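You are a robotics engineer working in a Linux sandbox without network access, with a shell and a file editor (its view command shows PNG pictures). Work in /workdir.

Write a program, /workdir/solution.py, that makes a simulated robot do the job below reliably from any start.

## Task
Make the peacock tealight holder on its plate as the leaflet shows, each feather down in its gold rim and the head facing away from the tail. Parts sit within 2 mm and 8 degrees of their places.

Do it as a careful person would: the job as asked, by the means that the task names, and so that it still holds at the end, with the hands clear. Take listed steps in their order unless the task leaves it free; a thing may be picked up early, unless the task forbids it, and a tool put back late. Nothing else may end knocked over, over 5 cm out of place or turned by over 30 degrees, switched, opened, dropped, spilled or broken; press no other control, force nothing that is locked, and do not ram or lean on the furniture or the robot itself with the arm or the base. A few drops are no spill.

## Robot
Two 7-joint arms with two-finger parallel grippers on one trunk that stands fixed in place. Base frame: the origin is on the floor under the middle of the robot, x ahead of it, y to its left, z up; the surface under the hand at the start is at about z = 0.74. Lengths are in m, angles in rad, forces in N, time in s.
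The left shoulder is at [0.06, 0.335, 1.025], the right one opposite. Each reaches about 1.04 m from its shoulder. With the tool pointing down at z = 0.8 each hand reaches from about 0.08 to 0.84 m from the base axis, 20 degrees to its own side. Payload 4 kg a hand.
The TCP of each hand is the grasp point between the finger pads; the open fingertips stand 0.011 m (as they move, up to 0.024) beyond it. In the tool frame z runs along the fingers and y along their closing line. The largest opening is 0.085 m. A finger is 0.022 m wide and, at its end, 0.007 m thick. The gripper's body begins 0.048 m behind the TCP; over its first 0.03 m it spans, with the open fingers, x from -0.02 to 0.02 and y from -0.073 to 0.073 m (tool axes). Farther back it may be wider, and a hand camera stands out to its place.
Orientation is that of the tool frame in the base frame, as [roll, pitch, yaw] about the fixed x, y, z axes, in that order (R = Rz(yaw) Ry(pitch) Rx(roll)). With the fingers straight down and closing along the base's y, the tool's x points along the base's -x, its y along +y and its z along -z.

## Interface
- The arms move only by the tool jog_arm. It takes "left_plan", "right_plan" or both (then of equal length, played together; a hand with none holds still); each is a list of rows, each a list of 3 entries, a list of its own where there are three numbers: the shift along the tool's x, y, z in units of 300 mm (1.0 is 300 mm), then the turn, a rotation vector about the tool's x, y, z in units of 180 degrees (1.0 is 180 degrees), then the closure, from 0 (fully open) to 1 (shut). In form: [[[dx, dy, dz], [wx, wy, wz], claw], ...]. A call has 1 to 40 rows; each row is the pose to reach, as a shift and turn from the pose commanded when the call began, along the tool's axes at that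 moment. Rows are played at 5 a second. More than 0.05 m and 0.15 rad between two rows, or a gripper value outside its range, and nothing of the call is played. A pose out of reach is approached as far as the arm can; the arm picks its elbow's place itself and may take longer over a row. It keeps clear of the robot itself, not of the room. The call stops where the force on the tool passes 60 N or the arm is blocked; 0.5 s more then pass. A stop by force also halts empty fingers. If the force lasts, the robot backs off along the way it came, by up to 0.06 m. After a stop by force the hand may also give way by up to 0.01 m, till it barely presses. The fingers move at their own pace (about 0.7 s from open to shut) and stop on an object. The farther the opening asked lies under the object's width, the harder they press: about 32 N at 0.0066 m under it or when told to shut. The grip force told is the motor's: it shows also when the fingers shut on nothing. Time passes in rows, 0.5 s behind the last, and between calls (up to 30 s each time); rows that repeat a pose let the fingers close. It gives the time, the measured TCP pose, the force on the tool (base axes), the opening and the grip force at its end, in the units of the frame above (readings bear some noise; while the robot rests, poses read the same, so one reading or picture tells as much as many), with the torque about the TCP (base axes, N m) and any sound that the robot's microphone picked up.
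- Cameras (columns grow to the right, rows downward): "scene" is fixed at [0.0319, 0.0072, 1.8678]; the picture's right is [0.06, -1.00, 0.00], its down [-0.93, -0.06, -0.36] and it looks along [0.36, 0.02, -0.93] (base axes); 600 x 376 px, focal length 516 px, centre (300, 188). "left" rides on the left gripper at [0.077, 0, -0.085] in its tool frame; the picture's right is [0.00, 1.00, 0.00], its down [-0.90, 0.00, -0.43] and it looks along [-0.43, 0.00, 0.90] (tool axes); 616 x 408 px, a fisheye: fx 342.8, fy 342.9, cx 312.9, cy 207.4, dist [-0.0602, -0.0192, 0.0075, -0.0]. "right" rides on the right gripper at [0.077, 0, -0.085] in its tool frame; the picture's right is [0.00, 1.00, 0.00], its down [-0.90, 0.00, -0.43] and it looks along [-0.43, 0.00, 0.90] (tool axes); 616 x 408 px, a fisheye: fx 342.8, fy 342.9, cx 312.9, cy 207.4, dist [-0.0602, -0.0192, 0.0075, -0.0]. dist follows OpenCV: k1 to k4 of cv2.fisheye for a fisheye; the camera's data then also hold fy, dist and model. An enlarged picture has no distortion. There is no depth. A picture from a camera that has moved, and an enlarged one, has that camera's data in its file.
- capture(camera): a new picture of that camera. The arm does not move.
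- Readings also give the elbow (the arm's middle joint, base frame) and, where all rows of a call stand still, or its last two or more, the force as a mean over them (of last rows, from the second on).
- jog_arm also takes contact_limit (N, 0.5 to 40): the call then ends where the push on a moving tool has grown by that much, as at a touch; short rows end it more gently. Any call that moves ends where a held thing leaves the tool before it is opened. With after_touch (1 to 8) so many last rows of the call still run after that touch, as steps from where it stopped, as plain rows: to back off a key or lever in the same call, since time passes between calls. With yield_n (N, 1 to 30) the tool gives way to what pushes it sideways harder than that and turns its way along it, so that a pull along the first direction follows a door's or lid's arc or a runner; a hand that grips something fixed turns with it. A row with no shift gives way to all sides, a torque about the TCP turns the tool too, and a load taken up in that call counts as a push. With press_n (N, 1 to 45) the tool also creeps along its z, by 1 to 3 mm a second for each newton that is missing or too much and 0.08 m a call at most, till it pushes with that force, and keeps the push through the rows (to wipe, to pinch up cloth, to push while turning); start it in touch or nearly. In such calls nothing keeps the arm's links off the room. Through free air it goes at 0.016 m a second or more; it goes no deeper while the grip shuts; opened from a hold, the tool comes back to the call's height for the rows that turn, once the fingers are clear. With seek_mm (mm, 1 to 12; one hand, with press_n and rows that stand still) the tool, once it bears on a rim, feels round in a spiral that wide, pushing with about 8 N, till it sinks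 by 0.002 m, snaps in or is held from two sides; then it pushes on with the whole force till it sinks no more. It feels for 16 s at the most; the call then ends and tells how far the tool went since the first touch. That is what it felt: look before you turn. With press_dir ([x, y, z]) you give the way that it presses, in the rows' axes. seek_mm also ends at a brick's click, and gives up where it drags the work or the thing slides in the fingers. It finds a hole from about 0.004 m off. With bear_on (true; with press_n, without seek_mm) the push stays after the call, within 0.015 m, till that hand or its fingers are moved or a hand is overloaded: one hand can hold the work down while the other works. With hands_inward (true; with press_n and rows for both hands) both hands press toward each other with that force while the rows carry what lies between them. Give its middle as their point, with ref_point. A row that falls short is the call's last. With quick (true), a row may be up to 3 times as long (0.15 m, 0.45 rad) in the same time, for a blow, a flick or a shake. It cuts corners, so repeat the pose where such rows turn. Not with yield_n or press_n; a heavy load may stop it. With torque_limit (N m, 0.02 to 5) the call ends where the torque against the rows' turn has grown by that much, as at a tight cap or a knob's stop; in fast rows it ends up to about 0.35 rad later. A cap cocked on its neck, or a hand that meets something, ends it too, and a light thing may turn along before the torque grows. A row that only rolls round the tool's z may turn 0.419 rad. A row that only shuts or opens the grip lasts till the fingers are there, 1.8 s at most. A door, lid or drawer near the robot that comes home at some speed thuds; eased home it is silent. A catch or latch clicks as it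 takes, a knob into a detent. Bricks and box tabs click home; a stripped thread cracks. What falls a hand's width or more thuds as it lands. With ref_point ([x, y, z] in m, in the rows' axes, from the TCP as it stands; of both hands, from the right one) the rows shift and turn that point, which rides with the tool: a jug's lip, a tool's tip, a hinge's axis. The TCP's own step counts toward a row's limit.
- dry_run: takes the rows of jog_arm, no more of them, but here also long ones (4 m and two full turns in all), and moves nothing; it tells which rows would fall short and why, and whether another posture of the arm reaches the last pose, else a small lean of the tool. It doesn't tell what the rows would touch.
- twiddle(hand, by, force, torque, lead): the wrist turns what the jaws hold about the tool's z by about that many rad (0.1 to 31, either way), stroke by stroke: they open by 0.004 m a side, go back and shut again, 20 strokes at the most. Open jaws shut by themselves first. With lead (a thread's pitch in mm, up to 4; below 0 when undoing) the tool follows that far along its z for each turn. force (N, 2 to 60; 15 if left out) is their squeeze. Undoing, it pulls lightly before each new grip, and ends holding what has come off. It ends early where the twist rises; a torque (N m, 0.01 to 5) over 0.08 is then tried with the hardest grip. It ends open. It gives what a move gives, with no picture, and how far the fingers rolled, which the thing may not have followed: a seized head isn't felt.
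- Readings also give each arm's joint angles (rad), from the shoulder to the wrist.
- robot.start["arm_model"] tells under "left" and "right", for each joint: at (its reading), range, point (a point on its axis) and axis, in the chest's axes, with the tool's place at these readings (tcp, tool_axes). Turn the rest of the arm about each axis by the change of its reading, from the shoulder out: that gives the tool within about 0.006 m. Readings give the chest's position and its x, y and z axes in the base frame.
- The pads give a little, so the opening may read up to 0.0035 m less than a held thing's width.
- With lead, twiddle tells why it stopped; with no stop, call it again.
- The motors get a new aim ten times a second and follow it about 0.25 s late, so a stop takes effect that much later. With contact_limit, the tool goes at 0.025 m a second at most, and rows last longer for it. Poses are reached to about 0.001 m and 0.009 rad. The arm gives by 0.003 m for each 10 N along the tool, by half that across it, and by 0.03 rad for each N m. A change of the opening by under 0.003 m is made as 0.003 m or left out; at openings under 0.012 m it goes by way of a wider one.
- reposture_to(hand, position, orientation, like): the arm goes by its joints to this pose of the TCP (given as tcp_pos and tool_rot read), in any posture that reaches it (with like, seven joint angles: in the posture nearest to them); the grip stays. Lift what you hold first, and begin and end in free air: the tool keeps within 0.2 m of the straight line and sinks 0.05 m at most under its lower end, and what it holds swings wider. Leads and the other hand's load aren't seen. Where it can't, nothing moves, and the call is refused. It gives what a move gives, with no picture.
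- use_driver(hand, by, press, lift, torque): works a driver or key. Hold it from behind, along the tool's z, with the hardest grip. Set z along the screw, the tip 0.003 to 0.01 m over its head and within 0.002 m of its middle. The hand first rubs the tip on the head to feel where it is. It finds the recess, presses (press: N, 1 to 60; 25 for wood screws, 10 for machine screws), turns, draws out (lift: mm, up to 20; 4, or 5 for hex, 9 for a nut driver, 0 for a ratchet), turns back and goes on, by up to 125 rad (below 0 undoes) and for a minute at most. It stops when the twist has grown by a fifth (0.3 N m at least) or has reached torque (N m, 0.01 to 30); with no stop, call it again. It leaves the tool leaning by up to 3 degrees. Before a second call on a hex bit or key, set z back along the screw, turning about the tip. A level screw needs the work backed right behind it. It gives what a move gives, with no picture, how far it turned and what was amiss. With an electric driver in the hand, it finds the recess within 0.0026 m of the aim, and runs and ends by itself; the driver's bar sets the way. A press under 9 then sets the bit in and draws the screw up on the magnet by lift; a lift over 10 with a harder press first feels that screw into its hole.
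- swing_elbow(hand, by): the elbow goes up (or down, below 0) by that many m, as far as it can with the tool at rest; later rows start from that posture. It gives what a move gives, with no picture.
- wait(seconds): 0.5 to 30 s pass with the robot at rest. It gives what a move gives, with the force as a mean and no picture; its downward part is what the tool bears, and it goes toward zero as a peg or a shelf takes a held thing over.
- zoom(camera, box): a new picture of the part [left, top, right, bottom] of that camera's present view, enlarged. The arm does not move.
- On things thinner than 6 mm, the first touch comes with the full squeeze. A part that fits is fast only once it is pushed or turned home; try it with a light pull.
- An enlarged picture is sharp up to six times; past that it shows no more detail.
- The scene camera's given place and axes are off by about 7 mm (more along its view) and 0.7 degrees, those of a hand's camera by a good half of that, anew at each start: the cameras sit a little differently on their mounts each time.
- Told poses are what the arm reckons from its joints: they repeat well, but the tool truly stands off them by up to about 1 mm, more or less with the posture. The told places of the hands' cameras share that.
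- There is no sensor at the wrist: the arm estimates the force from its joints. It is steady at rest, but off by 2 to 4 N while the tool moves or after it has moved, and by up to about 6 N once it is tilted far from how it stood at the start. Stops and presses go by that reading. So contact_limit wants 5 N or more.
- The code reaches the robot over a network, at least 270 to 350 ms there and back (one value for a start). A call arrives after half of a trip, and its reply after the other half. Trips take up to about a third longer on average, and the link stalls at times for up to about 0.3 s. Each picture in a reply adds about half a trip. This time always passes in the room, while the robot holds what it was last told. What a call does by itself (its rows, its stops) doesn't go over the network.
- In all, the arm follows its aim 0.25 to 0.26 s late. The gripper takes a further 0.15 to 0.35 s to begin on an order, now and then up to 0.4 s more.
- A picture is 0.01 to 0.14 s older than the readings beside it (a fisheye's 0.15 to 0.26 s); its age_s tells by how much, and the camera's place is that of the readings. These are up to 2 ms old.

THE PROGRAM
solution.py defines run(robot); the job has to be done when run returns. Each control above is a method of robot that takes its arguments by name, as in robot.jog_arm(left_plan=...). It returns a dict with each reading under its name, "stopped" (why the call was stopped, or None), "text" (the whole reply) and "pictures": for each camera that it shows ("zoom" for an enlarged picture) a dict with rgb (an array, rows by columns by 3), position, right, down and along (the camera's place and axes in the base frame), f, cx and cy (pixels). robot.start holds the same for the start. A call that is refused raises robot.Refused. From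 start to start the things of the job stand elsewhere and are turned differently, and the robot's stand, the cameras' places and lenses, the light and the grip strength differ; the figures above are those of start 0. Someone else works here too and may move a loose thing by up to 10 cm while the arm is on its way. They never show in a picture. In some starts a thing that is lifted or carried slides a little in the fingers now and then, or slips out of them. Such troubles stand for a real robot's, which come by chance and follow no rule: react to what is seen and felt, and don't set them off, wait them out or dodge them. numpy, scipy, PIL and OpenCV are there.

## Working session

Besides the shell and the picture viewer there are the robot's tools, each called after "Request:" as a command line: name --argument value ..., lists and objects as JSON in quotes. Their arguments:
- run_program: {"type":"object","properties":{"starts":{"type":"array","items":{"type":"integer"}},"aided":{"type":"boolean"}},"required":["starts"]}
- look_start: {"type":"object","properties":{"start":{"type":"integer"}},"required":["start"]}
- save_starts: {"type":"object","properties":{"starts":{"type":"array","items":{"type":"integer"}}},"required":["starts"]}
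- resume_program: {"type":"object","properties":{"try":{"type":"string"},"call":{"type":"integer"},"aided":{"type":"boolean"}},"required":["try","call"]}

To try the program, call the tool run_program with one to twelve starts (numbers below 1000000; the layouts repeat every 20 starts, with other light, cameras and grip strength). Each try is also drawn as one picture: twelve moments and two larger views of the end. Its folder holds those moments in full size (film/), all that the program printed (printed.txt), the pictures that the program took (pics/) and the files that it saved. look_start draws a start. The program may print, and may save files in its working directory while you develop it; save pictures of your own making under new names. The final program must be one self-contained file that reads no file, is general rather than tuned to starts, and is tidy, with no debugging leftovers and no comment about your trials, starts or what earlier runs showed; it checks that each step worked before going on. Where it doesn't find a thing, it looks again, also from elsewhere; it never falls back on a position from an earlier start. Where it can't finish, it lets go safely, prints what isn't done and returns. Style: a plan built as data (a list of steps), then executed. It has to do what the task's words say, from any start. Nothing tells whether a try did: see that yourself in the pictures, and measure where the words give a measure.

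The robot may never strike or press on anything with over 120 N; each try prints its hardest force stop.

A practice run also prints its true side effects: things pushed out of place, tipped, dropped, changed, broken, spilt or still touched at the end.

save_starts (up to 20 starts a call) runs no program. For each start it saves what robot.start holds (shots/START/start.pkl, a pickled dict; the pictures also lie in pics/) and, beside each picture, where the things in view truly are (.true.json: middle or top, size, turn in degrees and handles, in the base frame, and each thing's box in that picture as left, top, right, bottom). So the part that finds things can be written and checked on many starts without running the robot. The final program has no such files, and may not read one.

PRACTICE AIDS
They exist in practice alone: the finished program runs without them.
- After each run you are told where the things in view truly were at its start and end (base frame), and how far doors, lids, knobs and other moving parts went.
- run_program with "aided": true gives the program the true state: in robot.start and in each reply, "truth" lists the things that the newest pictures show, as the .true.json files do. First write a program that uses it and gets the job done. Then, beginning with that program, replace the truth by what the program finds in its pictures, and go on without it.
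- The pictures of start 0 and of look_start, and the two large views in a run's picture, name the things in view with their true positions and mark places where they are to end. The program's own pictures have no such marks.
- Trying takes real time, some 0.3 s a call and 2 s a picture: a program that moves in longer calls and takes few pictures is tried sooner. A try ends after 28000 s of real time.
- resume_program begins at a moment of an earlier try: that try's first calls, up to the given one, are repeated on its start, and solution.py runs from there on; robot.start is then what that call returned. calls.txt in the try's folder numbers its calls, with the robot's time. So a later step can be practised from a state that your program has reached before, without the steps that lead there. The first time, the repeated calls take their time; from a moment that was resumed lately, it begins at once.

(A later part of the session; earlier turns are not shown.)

```bash
cd /workdir && wc -l src/* && cat build.sh && cat src/00_top.py src/10_geometry.py src/20_shapes.py
```

```text
   26 src/00_top.py
   93 src/10_geometry.py
  300 src/20_shapes.py
  180 src/30_view.py
  177 src/35_fit.py
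  148 src/40_arm.py
  237 src/50_world.py
   91 src/55_route.py
  174 src/60_grasp.py
  100 src/65_examine.py
   37 src/70_plan.py
  473 src/80_builder.py
   36 src/90_run.py
 2072 total
#!/bin/bash
# build.sh [extra files]: lib.py is the clean program, solution.py the program plus extras
cd /workdir; cat src/*.py > dev/lib.py; cat dev/lib.py "$@" > solution.py
"""Builds the peacock tealight holder with two arms and their hand cameras.

The program surveys the table, calibrates each hand camera on the plate and on its own
fingers, and then works through PLAN. Every part goes through the same loop until a
picture shows it seated: find it, choose a grasp, lift it, measure it in the fingers, and
either put it in its place or lay it down so that the next grasp is a better one.
"""
from dataclasses import dataclass, field
from functools import cached_property
from itertools import product

import cv2
import numpy as np
from scipy.optimize import least_squares
from scipy.spatial import ConvexHull
from scipy.spatial.transform import Rotation

MM = 0.001
DEG = np.pi / 180
UP = np.array([0.0, 0.0, 1.0])


class Trouble(Exception):
    """An attempt did not work out; the step looks again and tries anew."""


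# ---------------------------------------------------------------- rigid motions

def pose(rotation=None, position=(0, 0, 0)):
    T = np.eye(4)
    if rotation is not None:
        T[:3, :3] = rotation
    T[:3, 3] = position
    return T


def shift(x=0.0, y=0.0, z=0.0):
    return pose(None, (x, y, z))


def spin(vector):
    return cv2.Rodrigues(np.asarray(vector, float))[0]


def turn(axis, angle):
    return pose(spin(np.eye(3)["xyz".index(axis)] * angle))


def inv(T):
    return pose(T[:3, :3].T, -T[:3, :3].T @ T[:3, 3])


def moved(T, points):
    return np.asarray(points) @ T[:3, :3].T + T[:3, 3]


def twist(six):
    """The motion given by a shift and a rotation vector."""
    return pose(spin(six[3:]), six[:3])


def untwist(T):
    return np.r_[T[:3, 3], Rotation.from_matrix(T[:3, :3]).as_rotvec()]


def unit(v):
    return v / (np.linalg.norm(v, axis=-1, keepdims=True) + 1e-12)


def span(v):
    return float(np.linalg.norm(v))


def angle_between(a, b):
    return float(np.arctan2(span(np.cross(a, b)), np.dot(a, b)))


def rotation_onto(a, b):
    """The smallest rotation that takes direction a to direction b."""
    return spin(unit(np.cross(a, b)) * angle_between(a, b))


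def heading(v):
    return float(np.arctan2(v[1], v[0]))


def raised(T, height):
    return shift(z=height) @ T


def backed(T, distance):
    """The tool drawn back along its own axis."""
    return T @ shift(z=-distance)


def upright(T):
    """The pose turned the shortest way so that its z points up."""
    return pose(rotation_onto(T[:3, 2], UP) @ T[:3, :3], T[:3, 3])


def lean(T):
    """The angle by which a tool is off pointing down the z of its frame."""
    return angle_between(T[:3, 2], -UP)


def tool_down(position, camera_side):
    """A tool pointing straight down, its camera toward the heading camera_side."""
    return pose(None, position) @ turn("z", camera_side) @ turn("x", np.pi)


def circle(radius, z=0.0, x=0.0, n=40):
    a = np.arange(n) * 2 * np.pi / n
    return np.c_[x + radius * np.cos(a), radius * np.sin(a), np.full(n, z)]


def lattice(xs, ys, zs):
    return np.array(list(product(xs, ys, zs)), float)


# ---------------------------------------------------------------- shapes

def around(points, flat):
    """Evenly spaced points, with their tangents, along those points that make the hull of a flat image of them."""
    corners = points[cv2.convexHull(flat.astype(np.float32), returnPoints=False)[:, 0]]
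    sides = np.roll(corners, -1, 0) - corners
    ends = np.cumsum(np.linalg.norm(sides, axis=1))
    stops = np.arange(0.4 * MM, ends[-1], 0.8 * MM)
    side = np.searchsorted(ends, stops)
    return corners[side] + sides[side] - unit(sides[side]) * (ends[side] - stops)[:, None], unit(sides[side])


class Solid:
    """A union of convex pieces, seen by its silhouette."""

    def __init__(self, *pieces):
        self.pieces = pieces
        self.points = np.vstack(pieces)

    def outline(self, view, T):
        """Points of the silhouette with a tangent and an outward direction, in the solid's frame."""
        cover = view.cover([moved(T, piece) for piece in self.pieces])
        found = []
        for piece in self.pieces:
            points, tangents = around(piece, view.project(moved(T, piece)))
            found.append(np.stack([points, tangents, points - piece.mean(0)]))
        points, tangents, outward = np.concatenate(found, 1)
        pixels, normals = view.across(T, points, tangents, outward)
        free = ~sample(cover, pixels + 2.0 * normals)
        return points[free], tangents[free], outward[free]


class Edges:
    """Sharp edges; with walls, only those whose wall faces away from the camera are used."""

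    def __init__(self, points, tangents, outward, walls):
        self.points, self.tangents, self.outward, self.walls = points, tangents, outward, walls

    def outline(self, view, T):
        away = ((self.points - moved(inv(T), view.eye)) * self.outward).sum(1) > 2 * MM
        used = away | (not self.walls)
        return self.points[used], self.tangents[used], self.outward[used]


@dataclass
class Sunk:
    """A shape of which only what stands above a level can be seen."""
    shape: Solid
    level: float

    def outline(self, view, T):
        outline = self.shape.outline(view, T)
        return [values[moved(T, outline[0])[:, 2] > self.level] for values in outline]


@dataclass
class Squeezed:
    """A soft shape, pressed by a matrix that works in its own frame."""
    shape: Solid
    matrix: np.ndarray

    def outline(self, view, T):
        points, tangents, outward = self.shape.outline(view, T @ self.matrix)
        return moved(self.matrix, points), tangents, outward


def teardrop(radius, tip_radius, length, z, n=32):
    return np.vstack([circle(radius, z, 0, n), circle(tip_radius, z, length, n)])


def feather_shape(radius, length):
    """Origin under the gem, x toward the tip, z through the gem."""
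    layers = ((0.7, 0.0), (0.0, 0.9), (0.0, 10.3), (1.35, 11.8))
    return Solid(np.vstack([teardrop(radius - cut, 2.5 - cut, length, z) for cut, z in layers]) * MM)


def feather_face(radius, length):
    """The edges of a feather's top and of its gem."""
    loops = (teardrop(radius, 2.5, length, 10.3) * MM, circle(0.355 * radius, 11.9) * MM)
    points, tangents = np.concatenate([around(loop, loop[:, :2]) for loop in loops], 1)
    return Edges(points, tangents, np.cross(tangents, UP), walls=False)


def bangle_shape():
    section = ((30.0, 0), (31.1, 2.5), (31.1, 7.5), (30.0, 10), (27.3, 10), (26.6, 8.7), (26.6, 1.3), (27.3, 0))
    cuts = np.stack([circle(r, z, n=40) for r, z in section], 1) * MM
    return Solid(*[np.vstack([cuts[i - 1], cuts[i]]) for i in range(len(cuts))])


def cylinder(radius, height, n=48):
    return np.vstack([circle(radius, 0, n=n), circle(radius, height, n=n)]) * MM


def head_shape():
    """The blue body; origin under the tenon, x toward the beak."""
    sections = ((0.0, 12.6, 9.0, 0), (0.7, 23.8, 11.0, 1), (-0.1, 32.3, 9.3, -11), (-3.1, 44.5, 6.2, -8),
                (-4.1, 55.3, 5.7, 7), (-1.1, 64.4, 5.7, 40), (5.1, 67.4, 4.7, 84), (8.9, 65.3, 3.7, 128))
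    cuts = [moved(shift(x, 0, z) @ turn("y", lean * DEG), circle(r, n=20)) * MM for x, z, r, lean in sections]
    return Solid(*[np.vstack(pair) for pair in zip(cuts, cuts[1:])])


def annulus(outer, inner, z):
    outward = circle(1.0, n=120)
    return Edges(np.vstack([outward * radius + UP * z for radius in (outer, inner)]) * MM,
                 np.cross(UP, np.vstack([outward, outward])), np.vstack([outward, -outward]), walls=False)


@dataclass(frozen=True)
class Hold:
    """A way to pinch a part: the closing line, the width across it, and the line along which the pads bear."""
    axis: np.ndarray
    width: float
    line: np.ndarray
    cost: float = 0.0


def hold(angle, width, low, high, cost=0.0, x=0.0, y=0.0):
    """A hold from the side through the point x, y; the closing line is turned by angle from the part's y."""
    heights = np.arange(low, high + 0.1)
    return Hold(turn("z", angle * DEG)[:3, 1], width * MM, lattice((x,), (y,), heights) * MM, cost)


@dataclass(frozen=True, eq=False)
class Kind:
    """One sort of part."""
    name: str
    form: str               # "feather", "round" or "head"
    colour: str
    shape: Solid            # what a camera sees in that colour
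    body: np.ndarray        # points whose hull is the whole part
    holds: tuple = ()
    detail: tuple = None    # edges and their colour, where these show better than the silhouette
    gaps: tuple = (3.5 * MM, 2 * MM)    # left between each open pad and the part, with much and with little room
    is_ring: bool = False
    face: Edges = None      # edges that show it exactly from above, wherever it lies

    @cached_property
    def middle(self):
        return (self.body.min(0) + self.body.max(0)) / 2

    @cached_property
    def radius(self):
        return float(np.linalg.norm(self.body - self.middle, axis=1).max())

    @property
    def outline(self):
        return self.detail or (self.shape, self.colour)

    @property
    def pieces(self):
        """Convex pieces that cover the whole part."""
        return self.shape.pieces if self.is_ring else [self.body]


def feather(name, colour, radius, length):
    shape = feather_shape(radius, length)
    holds = [hold(angle, 2 * radius, 1, 10, abs(angle) / 15) for angle in (0, -10, 10, -19, 19)]
    holds.append(hold(90, radius + length + 2.5, 1, 10, 5.0, x=(length + 2.5 - radius) / 2))
    for way in (np.array([-0.45, side * 0.89, 0]) for side in (1, -1)):
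        holds.append(Hold(UP, 12.5 * MM, (way * np.arange(-radius, radius)[:, None] + UP * 6) * MM, 2.0))
    return Kind(name, "feather", colour, shape, shape.points, tuple(holds), face=feather_face(radius, length))


def bangle(name, colour):
    holds = tuple(hold(angle, 62.4, 1, 9) for angle in range(0, 180, 15))
    return Kind(name, "round", colour, bangle_shape(), cylinder(31, 10), holds, gaps=(4 * MM, 2.5 * MM), is_ring=True)


def round_part(name, colour, shape, radius, height, detail=None):
    holds = tuple(hold(angle, 2 * radius, 1, height - 1) for angle in range(0, 180, 15))
    return Kind(name, "round", colour, shape, cylinder(radius, height), holds, detail)


GREEN = feather("small green feather", "green", 8.0, 12.9)
TEAL = feather("large teal feather", "teal", 12.0, 20.9)
BLUE = feather("large blue feather", "blue", 12.0, 20.9)
PURPLE_BANGLE = bangle("purple bangle", "purple")
GOLD_BANGLE = bangle("gold bangle", "gold")
CUP = round_part("candle cup", "gold", Solid(np.vstack([circle(r, z, n=48) for r, z in ((21.4, 0), (22.2, 1.2), (22.3, 20.5))]) * MM),
                 22.4, 20.5, (annulus(22.3, 20.4, 20.5), "shine"))
TEALIGHT = round_part("tealight", "white", Solid(circle(18.8, 15.6, n=48) * MM), 19, 16)
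TENON = lattice((-6.5, 6.5), (-4.5, 4.5), (0, 12.6)) * MM
CREST = np.array([(-6, 0, 79), (0.6, 0, 81), (7, 0, 79), (16.5, 0, 62)]) * MM
HEAD = Kind("peacock head", "head", "blue", head_shape(), np.vstack([head_shape().points, TENON, CREST]),
            tuple(hold(angle, 22, 19, 29, abs(angle) / 45, x=0.6) for angle in range(-75, 91, 15)), gaps=(9 * MM, 3.5 * MM))
STAND = Kind("wooden stand", "round", "wood", None, cylinder(15, 12))
PARTS = (GREEN, TEAL, BLUE, PURPLE_BANGLE, GOLD_BANGLE, CUP, TEALIGHT, HEAD)

# The plate's frame: origin on its top under the post's axis, x toward the tail.
PLATE_THICKNESS, MAT_THICKNESS = 12 * MM, 11 * MM
RIM_TOP, POST_TOP, SOCKET_TOP = 3 * MM, 30 * MM, 11.1 * MM
POST_FLOOR, CUP_FLOOR, CUP_HEIGHT = 20.7 * MM, 14.3 * MM, 20.5 * MM
POST = cylinder(26, 30)
INNER_RIMS = [turn("z", a * DEG) @ shift(66 * MM) @ turn("z", np.pi) for a in (-76, -38, 0, 38, 76)]
OUTER_RIMS = [turn("z", a * DEG) @ shift(104 * MM) @ turn("z", np.pi) for a in range(-90, 91, 30)]
RIMS = [(T, 9.5 * MM, 12.9 * MM) for T in INNER_RIMS] + [(T, 13.5 * MM, 20.9 * MM) for T in OUTER_RIMS]
RIM_WALL = 1.45 * MM
SOCKET = shift(-62 * MM) @ turn("z", np.pi)
SOCKET_HOLE, SOCKET_WALL = np.array([7.5, 5.5]) * MM, 3.7 * MM


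def plate_outline():
    arc = np.linspace(-98, 98, 40) * DEG
    return np.vstack([125 * np.c_[np.cos(arc), np.sin(arc), 0 * arc], circle(20, 0, -70)]) * MM


def plate_fittings():
    """The gold rims, the post and the socket as convex bodies."""
    rims = [moved(T, np.vstack([teardrop(r + RIM_WALL, 4 * MM + RIM_WALL, length, z) for z in (0, RIM_TOP)]))
            for T, r, length in RIMS]
    x, y = SOCKET_HOLE + SOCKET_WALL
    return rims + [POST, moved(SOCKET, lattice((-x, x), (-y, y), (0, SOCKET_TOP)))]


def plate_edges():
    """The top edges of the gold rims, the post and the socket."""
    points, outward = [], []
    for T, radius, length in RIMS:
        taper = np.arcsin((radius - 4 * MM) / length)
        normals = circle(1.0, n=int(radius / MM * 3))
        tip = (normals[:, :1] > np.sin(taper))
        wall = np.where(tip, normals * 4 * MM + (length, 0, 0), normals * radius)
        for side, share in product((1, -1), np.linspace(0.1, 0.9, int(length / MM / 2.2))):
            normal = np.array([np.sin(taper), side * np.cos(taper), 0])
            normals = np.vstack([normals, normal])
            wall = np.vstack([wall, normal * (radius + (4 * MM - radius) * share) + (length * share, 0, 0)])
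        points += [moved(T, wall + normals * out + UP * RIM_TOP) for out in (0, RIM_WALL)]
        outward += [sign * normals @ T[:3, :3].T for sign in (-1, 1)]
    points.append(circle(25 * MM, POST_TOP, n=72))
    outward.append(circle(1.0, n=72))
    for (wall, sign), axis, side in product(((0, -1), (SOCKET_WALL, 1)), (0, 1), (1, -1)):
        along = np.eye(3)[1 - axis] * (SOCKET_HOLE[1 - axis] + wall) * np.linspace(-0.8, 0.8, 12)[:, None]
        normal = np.eye(3)[axis] * side
        points.append(moved(SOCKET, along + normal * (SOCKET_HOLE[axis] + wall) + UP * SOCKET_TOP))
        outward.append(np.tile(sign * SOCKET[:3, :3] @ normal, (12, 1)))
    outward = np.vstack(outward)
    return Edges(np.vstack(points), np.cross(UP, outward), outward, walls=True)


PLATE_OUTLINE, PLATE_FITTINGS, PLATE_EDGES = plate_outline(), plate_fittings(), plate_edges()

# The gripper, in the tool frame.
FULL_OPENING, PAD_HALF_WIDTH, PAD_THICKNESS = 0.0853, 11 * MM, 7.5 * MM


def fingertip(opening):
    """How far the fingertips stand beyond the TCP; they swing on links as they close."""
    link, spread = 0.05715, 0.037
    return 0.0107 + np.sqrt(link ** 2 - (spread - (FULL_OPENING - opening) / 2) ** 2) - np.sqrt(link ** 2 - spread ** 2)


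def gripper_bodies(opening):
    """Convex bodies that cover the fingers, their links and the palm."""
    tip, bodies = fingertip(opening), [lattice((-0.022, 0.022), (-0.05, 0.05), (-0.046, -0.085))]
    pad = ((11, 0, 0), (11, 7.5, 0), (8, 14, 11), (8, 16, 38), (11, 0, 38))
    link = ((12, -2, 36), (15, 33, 38), (15, 35, 55), (20, -12, 50))
    for side in (1, -1):
        pad_points, link_points = (np.array([(s * x * MM, side * (opening / 2 + y * MM), tip - back * MM)
                                             for x, y, back in corners for s in (1, -1)]) for corners in (pad, link))
        root = lattice((-0.02, 0.02), (side * 0.005, side * 0.073), (-0.08,))
        bodies += [pad_points, np.vstack([link_points, root])]
    return bodies


def pad_edges(opening):
    """The inner edges and the ends of the pads that the hand camera sees against the room."""
    tip, x = fingertip(opening), PAD_HALF_WIDTH
    share = np.linspace(0, 1, 16)[:, None]
    lines = []
    for side in (1, -1):
        y = side * (opening / 2 - 0.2 * MM)
        lines += [((-x, y, tip - 5 * MM), (-x, y, tip - 30 * MM), (0, -side, 0)),
                  ((-7 * MM, y, tip), (7 * MM, y, tip), (0, 0, 1)),
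                  ((x - 1.2 * MM, y + side * 1.5 * MM, tip - 0.6 * MM), (x - 1.2 * MM, y + side * 5.5 * MM, tip - 0.6 * MM), (0, 0, 1))]
    a, b, out = (np.array(column, float)[:, None] for column in zip(*lines))
    return Edges(*[v.reshape(-1, 3) for v in (a + (b - a) * share, unit(b - a) + 0 * share, out + 0 * share)], walls=False)


def finger_points(width, gap):
    """Points on the fingers' ends, from where they stand gap off a part to where they have closed on it."""
    tip, points = fingertip(width), []
    for back, half, thickness in ((0, 9, 7.5), (2.5, 11, 7.5), (7, 11, 8), (11, 10, 14), (18, 11, 14), (26, 11, 15)):
        xs = np.linspace(-half, half, 6 if back < 1 else 2) * MM
        ys = width / 2 + np.linspace(0.7 * MM, gap + thickness * MM, 4)
        points.append(lattice(xs, np.r_[ys, -ys], (tip - back * MM,)))
    return np.vstack(points)


def hand_points(opening):
    """Points on the rest of the gripper, the camera and the wrist, with a margin."""
    tip, links = fingertip(opening), opening / 2 + np.array([0, 12, 24, 34]) * MM
    points = [lattice((-0.015, 0, 0.015), np.r_[links, -links], (tip - 0.038, tip - 0.052)),
              lattice((-0.02, 0, 0.02), np.linspace(-0.07, 0.07, 11), (-0.062, -0.078)),
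              lattice((-0.02, 0, 0.02), np.linspace(-0.036, 0.036, 7), (-0.046,)),
              lattice(np.linspace(0.05, 0.098, 5), (-0.022, -0.007, 0.007, 0.022), (-0.074, -0.09, -0.11)),
              lattice((0.06, 0.085), (-0.045, -0.015, 0.015, 0.045), (-0.15, -0.19))]
    rings = ((0.04, 0.075), (0.04, 0.11), (0.05, 0.14), (0.05, 0.18), (0.05, 0.22), (0.055, 0.26), (0.065, 0.31), (0.065, 0.35))
    return np.vstack(points + [circle(radius, -back, n=20) for radius, back in rings])
```

```bash
cd /workdir && cat src/30_view.py src/35_fit.py
```

```text
# ---------------------------------------------------------------- pictures

CAMERA = pose(spin([0, -25.48 * DEG, 0]) @ spin([0, 0, np.pi / 2]), (0.0768, 0.0, -0.0845))
WIDE_BOX = (70, 0, 556, 370)

# Per colour: the middle and half-width of its hue in degrees, and the chroma at which it begins.
HUES = {"green": (150, 38, 0.30), "teal": (212, 23, 0.38), "blue": (258, 22, 0.32), "purple": (306, 25, 0.32),
        "red": (3, 28, 0.22), "gold": (91, 21, 0.34), "wood": (58, 20, 0.13)}


def ramp(value, middle, width):
    return np.clip((value - middle) / width + 0.5, 0, 1)


def sample(mask, pixels):
    """The mask at these pixels; outside the picture its nearest border counts."""
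    at = np.clip(np.round(pixels).astype(int), 0, np.array(mask.shape[::-1]) - 1)
    return mask[at[..., 1], at[..., 0]]


def disc(radius):
    size = 2 * max(int(round(radius)), 1) + 1
    return cv2.getStructuringElement(cv2.MORPH_ELLIPSE, (size, size))


@dataclass(eq=False)
class Lens:
    """What calibration finds for one hand camera: the errors of its mount and its height, and its colour of the felt."""
    mount: np.ndarray = field(default_factory=lambda: np.eye(4))
    grey: np.ndarray = field(default_factory=lambda: np.array([155.0, 145.0, 121.0]))
    lift: float = 0.0


class Image:
    """A white-balanced picture with maps, from 0 to 1, of how much each pixel is of a colour."""

    def __init__(self, rgb, cell):
        self.rgb, self.cell = rgb.astype(np.float32), cell
        self.maps = {}

    @cached_property
    def tone(self):
        r, g, b = cv2.split(np.log(cv2.GaussianBlur(self.rgb, (0, 0), 0.8) + 12))
        u, v = (r - g) / 2 ** 0.5, (r + g - 2 * b) / 6 ** 0.5
        return np.degrees(np.arctan2(v, u)), np.hypot(u, v), (r + g + b) / 3 - np.log(140)

    def map(self, colour):
        if colour not in self.maps:
            self.maps[colour] = self.compute(colour).astype(np.float32)
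        return self.maps[colour]

    def compute(self, colour):
        hue, chroma, light = self.tone
        if colour == "any":
            return np.log(cv2.GaussianBlur(self.rgb, (0, 0), 1.0) + 20)
        if colour == "shine":
            return cv2.GaussianBlur(self.rgb[..., 1] - 0.5 * self.rgb[..., 2], (0, 0), 0.6) / 60
        if colour == "dark":
            return np.clip(-np.log(cv2.GaussianBlur(self.rgb.max(2), (0, 0), 0.8) / 128 + 0.2), -0.1, 0.7) / 0.6
        if colour == "shade":
            return np.clip(-np.log(cv2.GaussianBlur(self.rgb[..., 0], (0, 0), 0.8) / 128 + 0.12), 0.3, 2) / 2
        if colour == "felt":
            return ramp(-chroma, -0.13, 0.1) * ramp(light, -0.85, 0.2)
        if colour == "paper":
            return ramp(-chroma, -0.14, 0.12) * ramp(light, 0.0, 0.3)
        if colour == "white":
            scale = self.cell / (8 * MM)
            small = cv2.resize(np.clip(light * 80 + 160, 0, 255).astype(np.uint8), None, fx=scale, fy=scale,
                               interpolation=cv2.INTER_AREA)
            around = cv2.resize(cv2.medianBlur(small, 13).astype(np.float32), light.shape[::-1]) / 80 - 2
            return ramp(light - around, 0.25, 0.25) * ramp(-chroma, -0.22, 0.1) * ramp(light, -0.05, 0.2)
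        middle, half, start = HUES[colour]
        off = np.abs((hue - middle + 180) % 360 - 180)
        likeness = ramp(chroma, start, 0.6 * start) * ramp(-off, -half, 8)
        if colour == "gold":
            r, g, b = cv2.split(self.rgb)
            return np.maximum(likeness, ramp(g, 180, 20) * ramp(g - b, 10, 12) * ramp(g - 0.75 * r - 0.25 * b, 0, 8))
        return likeness

    def blobs(self, colour, allowed):
        """The outer contours of the patches of a colour, with small gaps closed."""
        mask = ((self.map(colour) > 0.5) & allowed).astype(np.uint8)
        mask = cv2.morphologyEx(mask, cv2.MORPH_CLOSE, disc(1.5 * MM / self.cell))
        if self.cell < 0.8 * MM:
            mask = cv2.morphologyEx(mask, cv2.MORPH_OPEN, disc(0.9 * MM / self.cell))
        contours = cv2.findContours(mask, cv2.RETR_EXTERNAL, cv2.CHAIN_APPROX_NONE)[0]
        return [c[:, 0] for c in contours if cv2.contourArea(cv2.convexHull(c)) * self.cell ** 2 > 60 * MM ** 2]


class View(Image):
    """An enlarged (pinhole) picture of a hand camera, with the place it was taken from."""

    def __init__(self, picture, lens, opening, distance):
        self.picture, self.lens, self.opening, self.distance = picture, lens, opening, distance
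        self.raw = picture["rgb"]
        super().__init__(self.raw * (128 / lens.grey), distance / picture["f"])
        self.f = picture["f"]
        self.centre = np.array([picture["cx"], picture["cy"]]) - 0.5
        axes = np.array([picture["right"], picture["down"], picture["along"]]).T
        self.told = pose(Rotation.from_matrix(axes).as_matrix(), picture["position"] + UP * lens.lift)
        self.tool = self.told @ inv(CAMERA)

    @property
    def camera(self):
        return self.told @ self.lens.mount

    @property
    def eye(self):
        return self.camera[:3, 3]

    def project(self, points):
        q = moved(inv(self.camera), points)
        return q[..., :2] / np.maximum(q[..., 2:], 0.01) * self.f + self.centre

    def rays(self, pixels):
        flat = (np.asarray(pixels, float) - self.centre) / self.f
        return np.concatenate([flat, np.ones_like(flat[..., :1])], -1) @ self.camera[:3, :3].T

    def on_level(self, pixels, z):
        """Where the rays through these pixels meet the level z."""
        rays = self.rays(pixels)
        return self.eye + rays * (z - self.eye[2]) / np.minimum(rays[..., 2:], -1e-3)

    def contains(self, pixels, border=2):
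        size = np.array(self.raw.shape[1::-1])
        return ((pixels >= border) & (pixels <= size - 1 - border)).all(-1)

    def across(self, T, points, tangents, outward):
        """The pixels of edge points and the edges' outward normals in the picture."""
        pixels = self.project(moved(T, points))
        along = unit(self.project(moved(T, points + 1e-4 * tangents)) - pixels)
        normals = along[:, ::-1] * (1, -1)
        out = self.project(moved(T, points + 1e-4 * unit(outward))) - pixels
        return pixels, normals * np.sign((normals * out).sum(1))[:, None]

    def cover(self, bodies, margin=0):
        """The mask of the pixels that convex bodies cover, grown by a margin in pixels."""
        mask = np.zeros(self.raw.shape[:2], np.uint8)
        for body in bodies:
            hull = cv2.convexHull(np.clip(self.project(body), -3e4, 3e4).astype(np.float32))
            cv2.fillConvexPoly(mask, np.round(hull * 16).astype(np.int32), 1, shift=4)
        return (cv2.dilate(mask, disc(margin)) if margin else mask) > 0

    def gripper(self):
        """The mask of the hand's own fingers."""
        return self.cover([moved(self.tool, body) for body in gripper_bodies(self.opening)], self.f / 70)


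def balanced(views, area):
    """The views with each lens's white balance taken from an area that, but for the plate, is mostly felt."""
    for lens in {view.lens for view in views}:
        felt = [view.raw[view.cover([area]) & ~view.gripper() & (view.map("red") < 0.5)] for view in views if view.lens is lens]
        lens.grey = np.median(np.vstack(felt), 0)
    return [View(view.picture, view.lens, view.opening, view.distance) for view in views]


class Overhead(Image):
    """Views laid flat on one level and seen from above; each spot comes from the nearest camera."""

    def __init__(self, views, blind, low, high, level, cell):
        self.low, self.level = np.array(low, float), level
        x, y = np.meshgrid(*(np.arange(a, b, cell) for a, b in zip(low, high)))
        self.points = np.dstack([x, y, np.full_like(x, level)])
        nearest = np.full(x.shape, np.inf)
        rgb = np.full(self.points.shape, 128, np.float32)
        for view in views:
            pixels = view.project(self.points).astype(np.float32)
            distance = np.linalg.norm(self.points - view.eye, axis=2)
            better = view.contains(pixels) & ~sample(blind(view), pixels) & (distance < nearest)
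            smooth = cv2.GaussianBlur(view.raw * (128 / view.lens.grey).astype(np.float32), (0, 0), 0.4 * max(cell / view.cell, 0.5))
            rgb[better] = cv2.remap(smooth, pixels, None, cv2.INTER_LINEAR)[better]
            nearest[better] = distance[better]
        self.seen = np.isfinite(nearest)
        super().__init__(rgb, cell)

    def place(self, pixels):
        pixels = np.asarray(pixels, float)
        return np.concatenate([pixels * self.cell + self.low, np.full_like(pixels[..., :1], self.level)], -1)


# ---------------------------------------------------------------- fitting shapes to pictures

FREE = (0.05, 0.05, 0.05, 1.0, 1.0, 1.0)
SLIDING = (0.02, 0.02, 1e-5, 1e-4, 1e-4, 0.2)


@dataclass
class Fit:
    pose: np.ndarray
    support: float = 0.0        # the share of the expected outline that was found
    expected: int = 0           # how many of its points should have been in view
    information: np.ndarray = None


def find_edges(view, colour, pixels, normals, reach, exact):
    """How far along each normal, in pixels, the colour ends (or any colour changes most), and how sharply.

    With exact, the edge is then set on the steepest change of the picture itself.
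    """
    step = 0.75
    width = int(np.clip(reach / 3, 2, 1.4 * MM / view.cell + 2) / step)
    count = int(reach / step) + width + 4
    offsets = np.arange(-count, count + 1) * step
    lines = (pixels[:, None] + normals[:, None] * offsets[:, None]).astype(np.float32)

    def profile(layer):
        return cv2.remap(layer, lines, None, cv2.INTER_LINEAR, borderMode=cv2.BORDER_REPLICATE)

    def peak(values, width):
        sums = np.cumsum(values, 1)
        drop = (2 * sums[:, width:-width] - sums[:, :-2 * width] - sums[:, 2 * width:]) / width
        drop = np.linalg.norm(drop, axis=2) if drop.ndim > 2 else drop
        at = offsets[width:-width] + step / 2
        best = (drop * np.exp(-0.6 * (at / reach) ** 2) * (np.abs(at) <= reach))[:, 1:-1].argmax(1) + 1
        before, top, after = (drop[np.arange(len(drop)), best + k] for k in (-1, 0, 1))
        return at[best] + step * np.clip((before - after) / np.minimum(2 * (before - 2 * top + after), -1e-6), -1, 1), top

    found, sharpness = peak(profile(view.map(colour)), width)
    if exact:
        rgb = profile(view.rgb)
        inside, outside = (rgb[:, np.abs(offsets - side * 2.5) < 1.6].mean(1) for side in (-1, 1))
        found = peak((rgb * unit(inside - outside)[:, None]).sum(2), 2)[0]
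    return found, sharpness


def stiffness_of(give, axes):
    """The spring that holds a pose, from how far it may give along and about the axes."""
    both = np.kron(np.eye(2), axes)
    return both @ np.diag(1 / np.square(give)) @ both.T


def settle(points, normals, levels, T, start, stiffness, slack):
    """Moves T so that its points come onto their planes (normal . x = level); outliers are ignored."""
    for _ in range(5):
        gaps = (moved(T, points) * normals).sum(1) - levels
        local = normals @ T[:3, :3]
        jacobian = np.c_[local, np.cross(points, local)]
        weights = 1 / (1 + (gaps / slack) ** 2) ** 1.5 / (2 * slack) ** 2
        information = (jacobian.T * weights) @ jacobian
        pull = (jacobian.T * weights) @ gaps + stiffness @ untwist(inv(start) @ T)
        T = T @ twist(-np.linalg.solve(information + stiffness, pull))
    return T, (moved(T, points) * normals).sum(1) - levels, information


def align(model, colour, views, start, reach, give=FREE, blind=None, exact=True, axes=np.eye(3)):
    """Fits a model's outline to the edges in the views, searching within reach of the pose start.

    give is how far the pose may stray along and about the axes; blind(view) masks what is hidden.
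    """
    stiffness = stiffness_of(give, start[:3, :3].T @ axes)
    T, finest = start, max(0.4 * MM, 2 * max(view.cell for view in views))
    masks = [blind(view) if blind else None for view in views]
    reaches = [reach] + list(np.geomspace(reach, finest, max(int(np.log(reach / finest) / 0.45), 0) + 2)) + [finest]
    for stage, reach in enumerate(reaches):
        points, normals, levels, expected = [], [], [], 0
        for view, mask in zip(views, masks):
            outline = model.outline(view, T)
            pixels, across = view.across(T, *outline)
            shown = view.contains(pixels, 5) & (True if mask is None else ~sample(mask, pixels))
            if not shown.any():
                continue
            pixels, across = pixels[shown], across[shown]
            offsets, sharpness = find_edges(view, colour, pixels, across, reach / view.cell,
                                            exact and stage >= len(reaches) - 2)
            edge, clear = pixels + across * offsets[:, None], sharpness > 0.12
            planes = unit(np.cross(view.rays(edge), view.rays(edge + across[:, ::-1] * (1, -1))))[clear]
            points.append(outline[0][shown][clear])
            normals.append(planes)
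            levels.append(planes @ view.eye)
            expected += len(pixels)
        if sum(map(len, points)) < 15:
            return Fit(start, 0.0, expected)
        T, gaps, information = settle(np.vstack(points), np.vstack(normals), np.concatenate(levels),
                                      T, start, stiffness, 0.4 * reach)
    return Fit(T, (np.abs(gaps) < 0.75 * finest).sum() / expected, expected, information)


def best_of(fits):
    return max(fits, key=lambda fit: fit.support)


def orientations(form):
    """Rotations spread over all that look different for this form of part."""
    count = 600 if form == "round" else 200
    z = 1 - 2 * np.arange(count) / count
    around = np.arange(count) * 2.39996
    ups = np.c_[np.sqrt(1 - z ** 2) * np.cos(around), np.sqrt(1 - z ** 2) * np.sin(around), z]
    tilts = [rotation_onto(UP, up) for up in ups if form == "head" or up[2] > -0.05]
    yaws = [0.0] if form == "round" else np.arange(0, 360, 15) * DEG
    return np.array([tilt @ spin(UP * yaw) for tilt in tilts for yaw in yaws], np.float32)


ORIENTATIONS = {form: orientations(form) for form in ("feather", "round", "head")}


def poses_within(kind, views, contours):
    """The poses, best first, in which the part fills the hulls of its patches in two or more views."""
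    normals, levels = [], []
    directions = circle(1.0, n=28)[:, :2]
    for view, contour in zip(views, contours):
        edge = directions * ((contour @ directions.T).max(0)[:, None] + 0.5)
        planes = unit(np.cross(view.rays(edge), view.rays(edge + directions[:, ::-1] * (1, -1))))
        planes *= np.sign(((view.rays(edge + directions) - view.rays(edge)) * planes).sum(1))[:, None]
        normals.append(planes)
        levels.append(planes @ view.eye)
    normals, levels = np.vstack(normals), np.concatenate(levels)
    points, rotations = kind.shape.points, ORIENTATIONS[kind.form]
    corners = points[ConvexHull(points, qhull_options="QJ").vertices].astype(np.float32)
    turned = normals.astype(np.float32) @ rotations
    room = levels - np.concatenate([(chunk @ corners.T).max(2) for chunk in np.array_split(turned, 24)])
    places = room @ np.linalg.pinv(normals).T
    misfit = np.abs(room - places @ normals.T).mean(1)
    results, damping = [], stiffness_of([0.02] * 3 + [0.2] * 3, np.eye(3))
    for _ in range(6):
        best = misfit.argmin()
        T = pose(Rotation.from_matrix(rotations[best]).as_matrix(), places[best])
        for slack in (3, 2, 1.5, 1, 1, 0.7):
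            touching = corners[(normals @ T[:3, :3] @ corners.T).argmax(1)].astype(float)
            T, gaps, _ = settle(touching, normals, levels, T, T, damping, slack * MM)
        results.append((float(np.minimum(np.abs(gaps), 3 * MM).mean()), T))
        misfit[(rotations * rotations[best]).sum((1, 2)) > 1 + 2 * np.cos(35 * DEG)] = np.inf
    return sorted(results, key=lambda result: result[0])


def calibrate(lens, plate_views, finger_view, plate):
    """Finds the camera's mount from views of the plate and of the fingers; returns the plate's pose and the misfit."""
    jitter = np.diag(np.square([0.3 * MM] * 3 + [0.001] * 3))
    offsets = sorted(lattice(*[np.arange(-2, 3) * 7 * MM] * 3), key=span)

    def sighting(model, colour, view, start, reach, **options):
        """The model's pose in the camera's frame, and the weight that it deserves."""
        fit = Fit(start)
        for offset in offsets:
            if fit.support < 0.85:
                fit = best_of([fit, align(model, colour, [view], start @ shift(*offset), reach, **options)])
        if fit.support < 0.65:
            raise Trouble("the plate or the fingers were not seen clearly")
        covariance = np.linalg.inv(6 * fit.information + np.eye(6)) + jitter
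        return inv(view.camera) @ fit.pose, np.linalg.cholesky(np.linalg.inv(covariance)).T

    def unpack(x):
        return twist(x[:6]), plate @ shift(*x[6:9]) @ turn("z", x[9])

    def residuals(x):
        mount, place = unpack(x)
        return np.concatenate([weight @ untwist(inv(place) @ told @ mount @ seen) for told, seen, weight in plates]
                              + [weight @ untwist(CAMERA @ mount @ seen) for seen, weight in pads] + [x[:6] / 0.008])

    for reach, finger_views in ((7 * MM, []), (3.5 * MM, [finger_view]), (2 * MM, [finger_view])):
        plates = [(view.told, *sighting(PLATE_EDGES, "shine", view, plate, reach, blind=View.gripper, exact=False))
                  for view in plate_views]
        pads = [sighting(pad_edges(view.opening), "dark", view, view.tool, reach, give=[0.01] * 6) for view in finger_views]
        solution = least_squares(residuals, np.zeros(10), x_scale=1e-3)
        lens.mount, plate = unpack(solution.x)
    return plate, float(np.abs(solution.fun).max())
```

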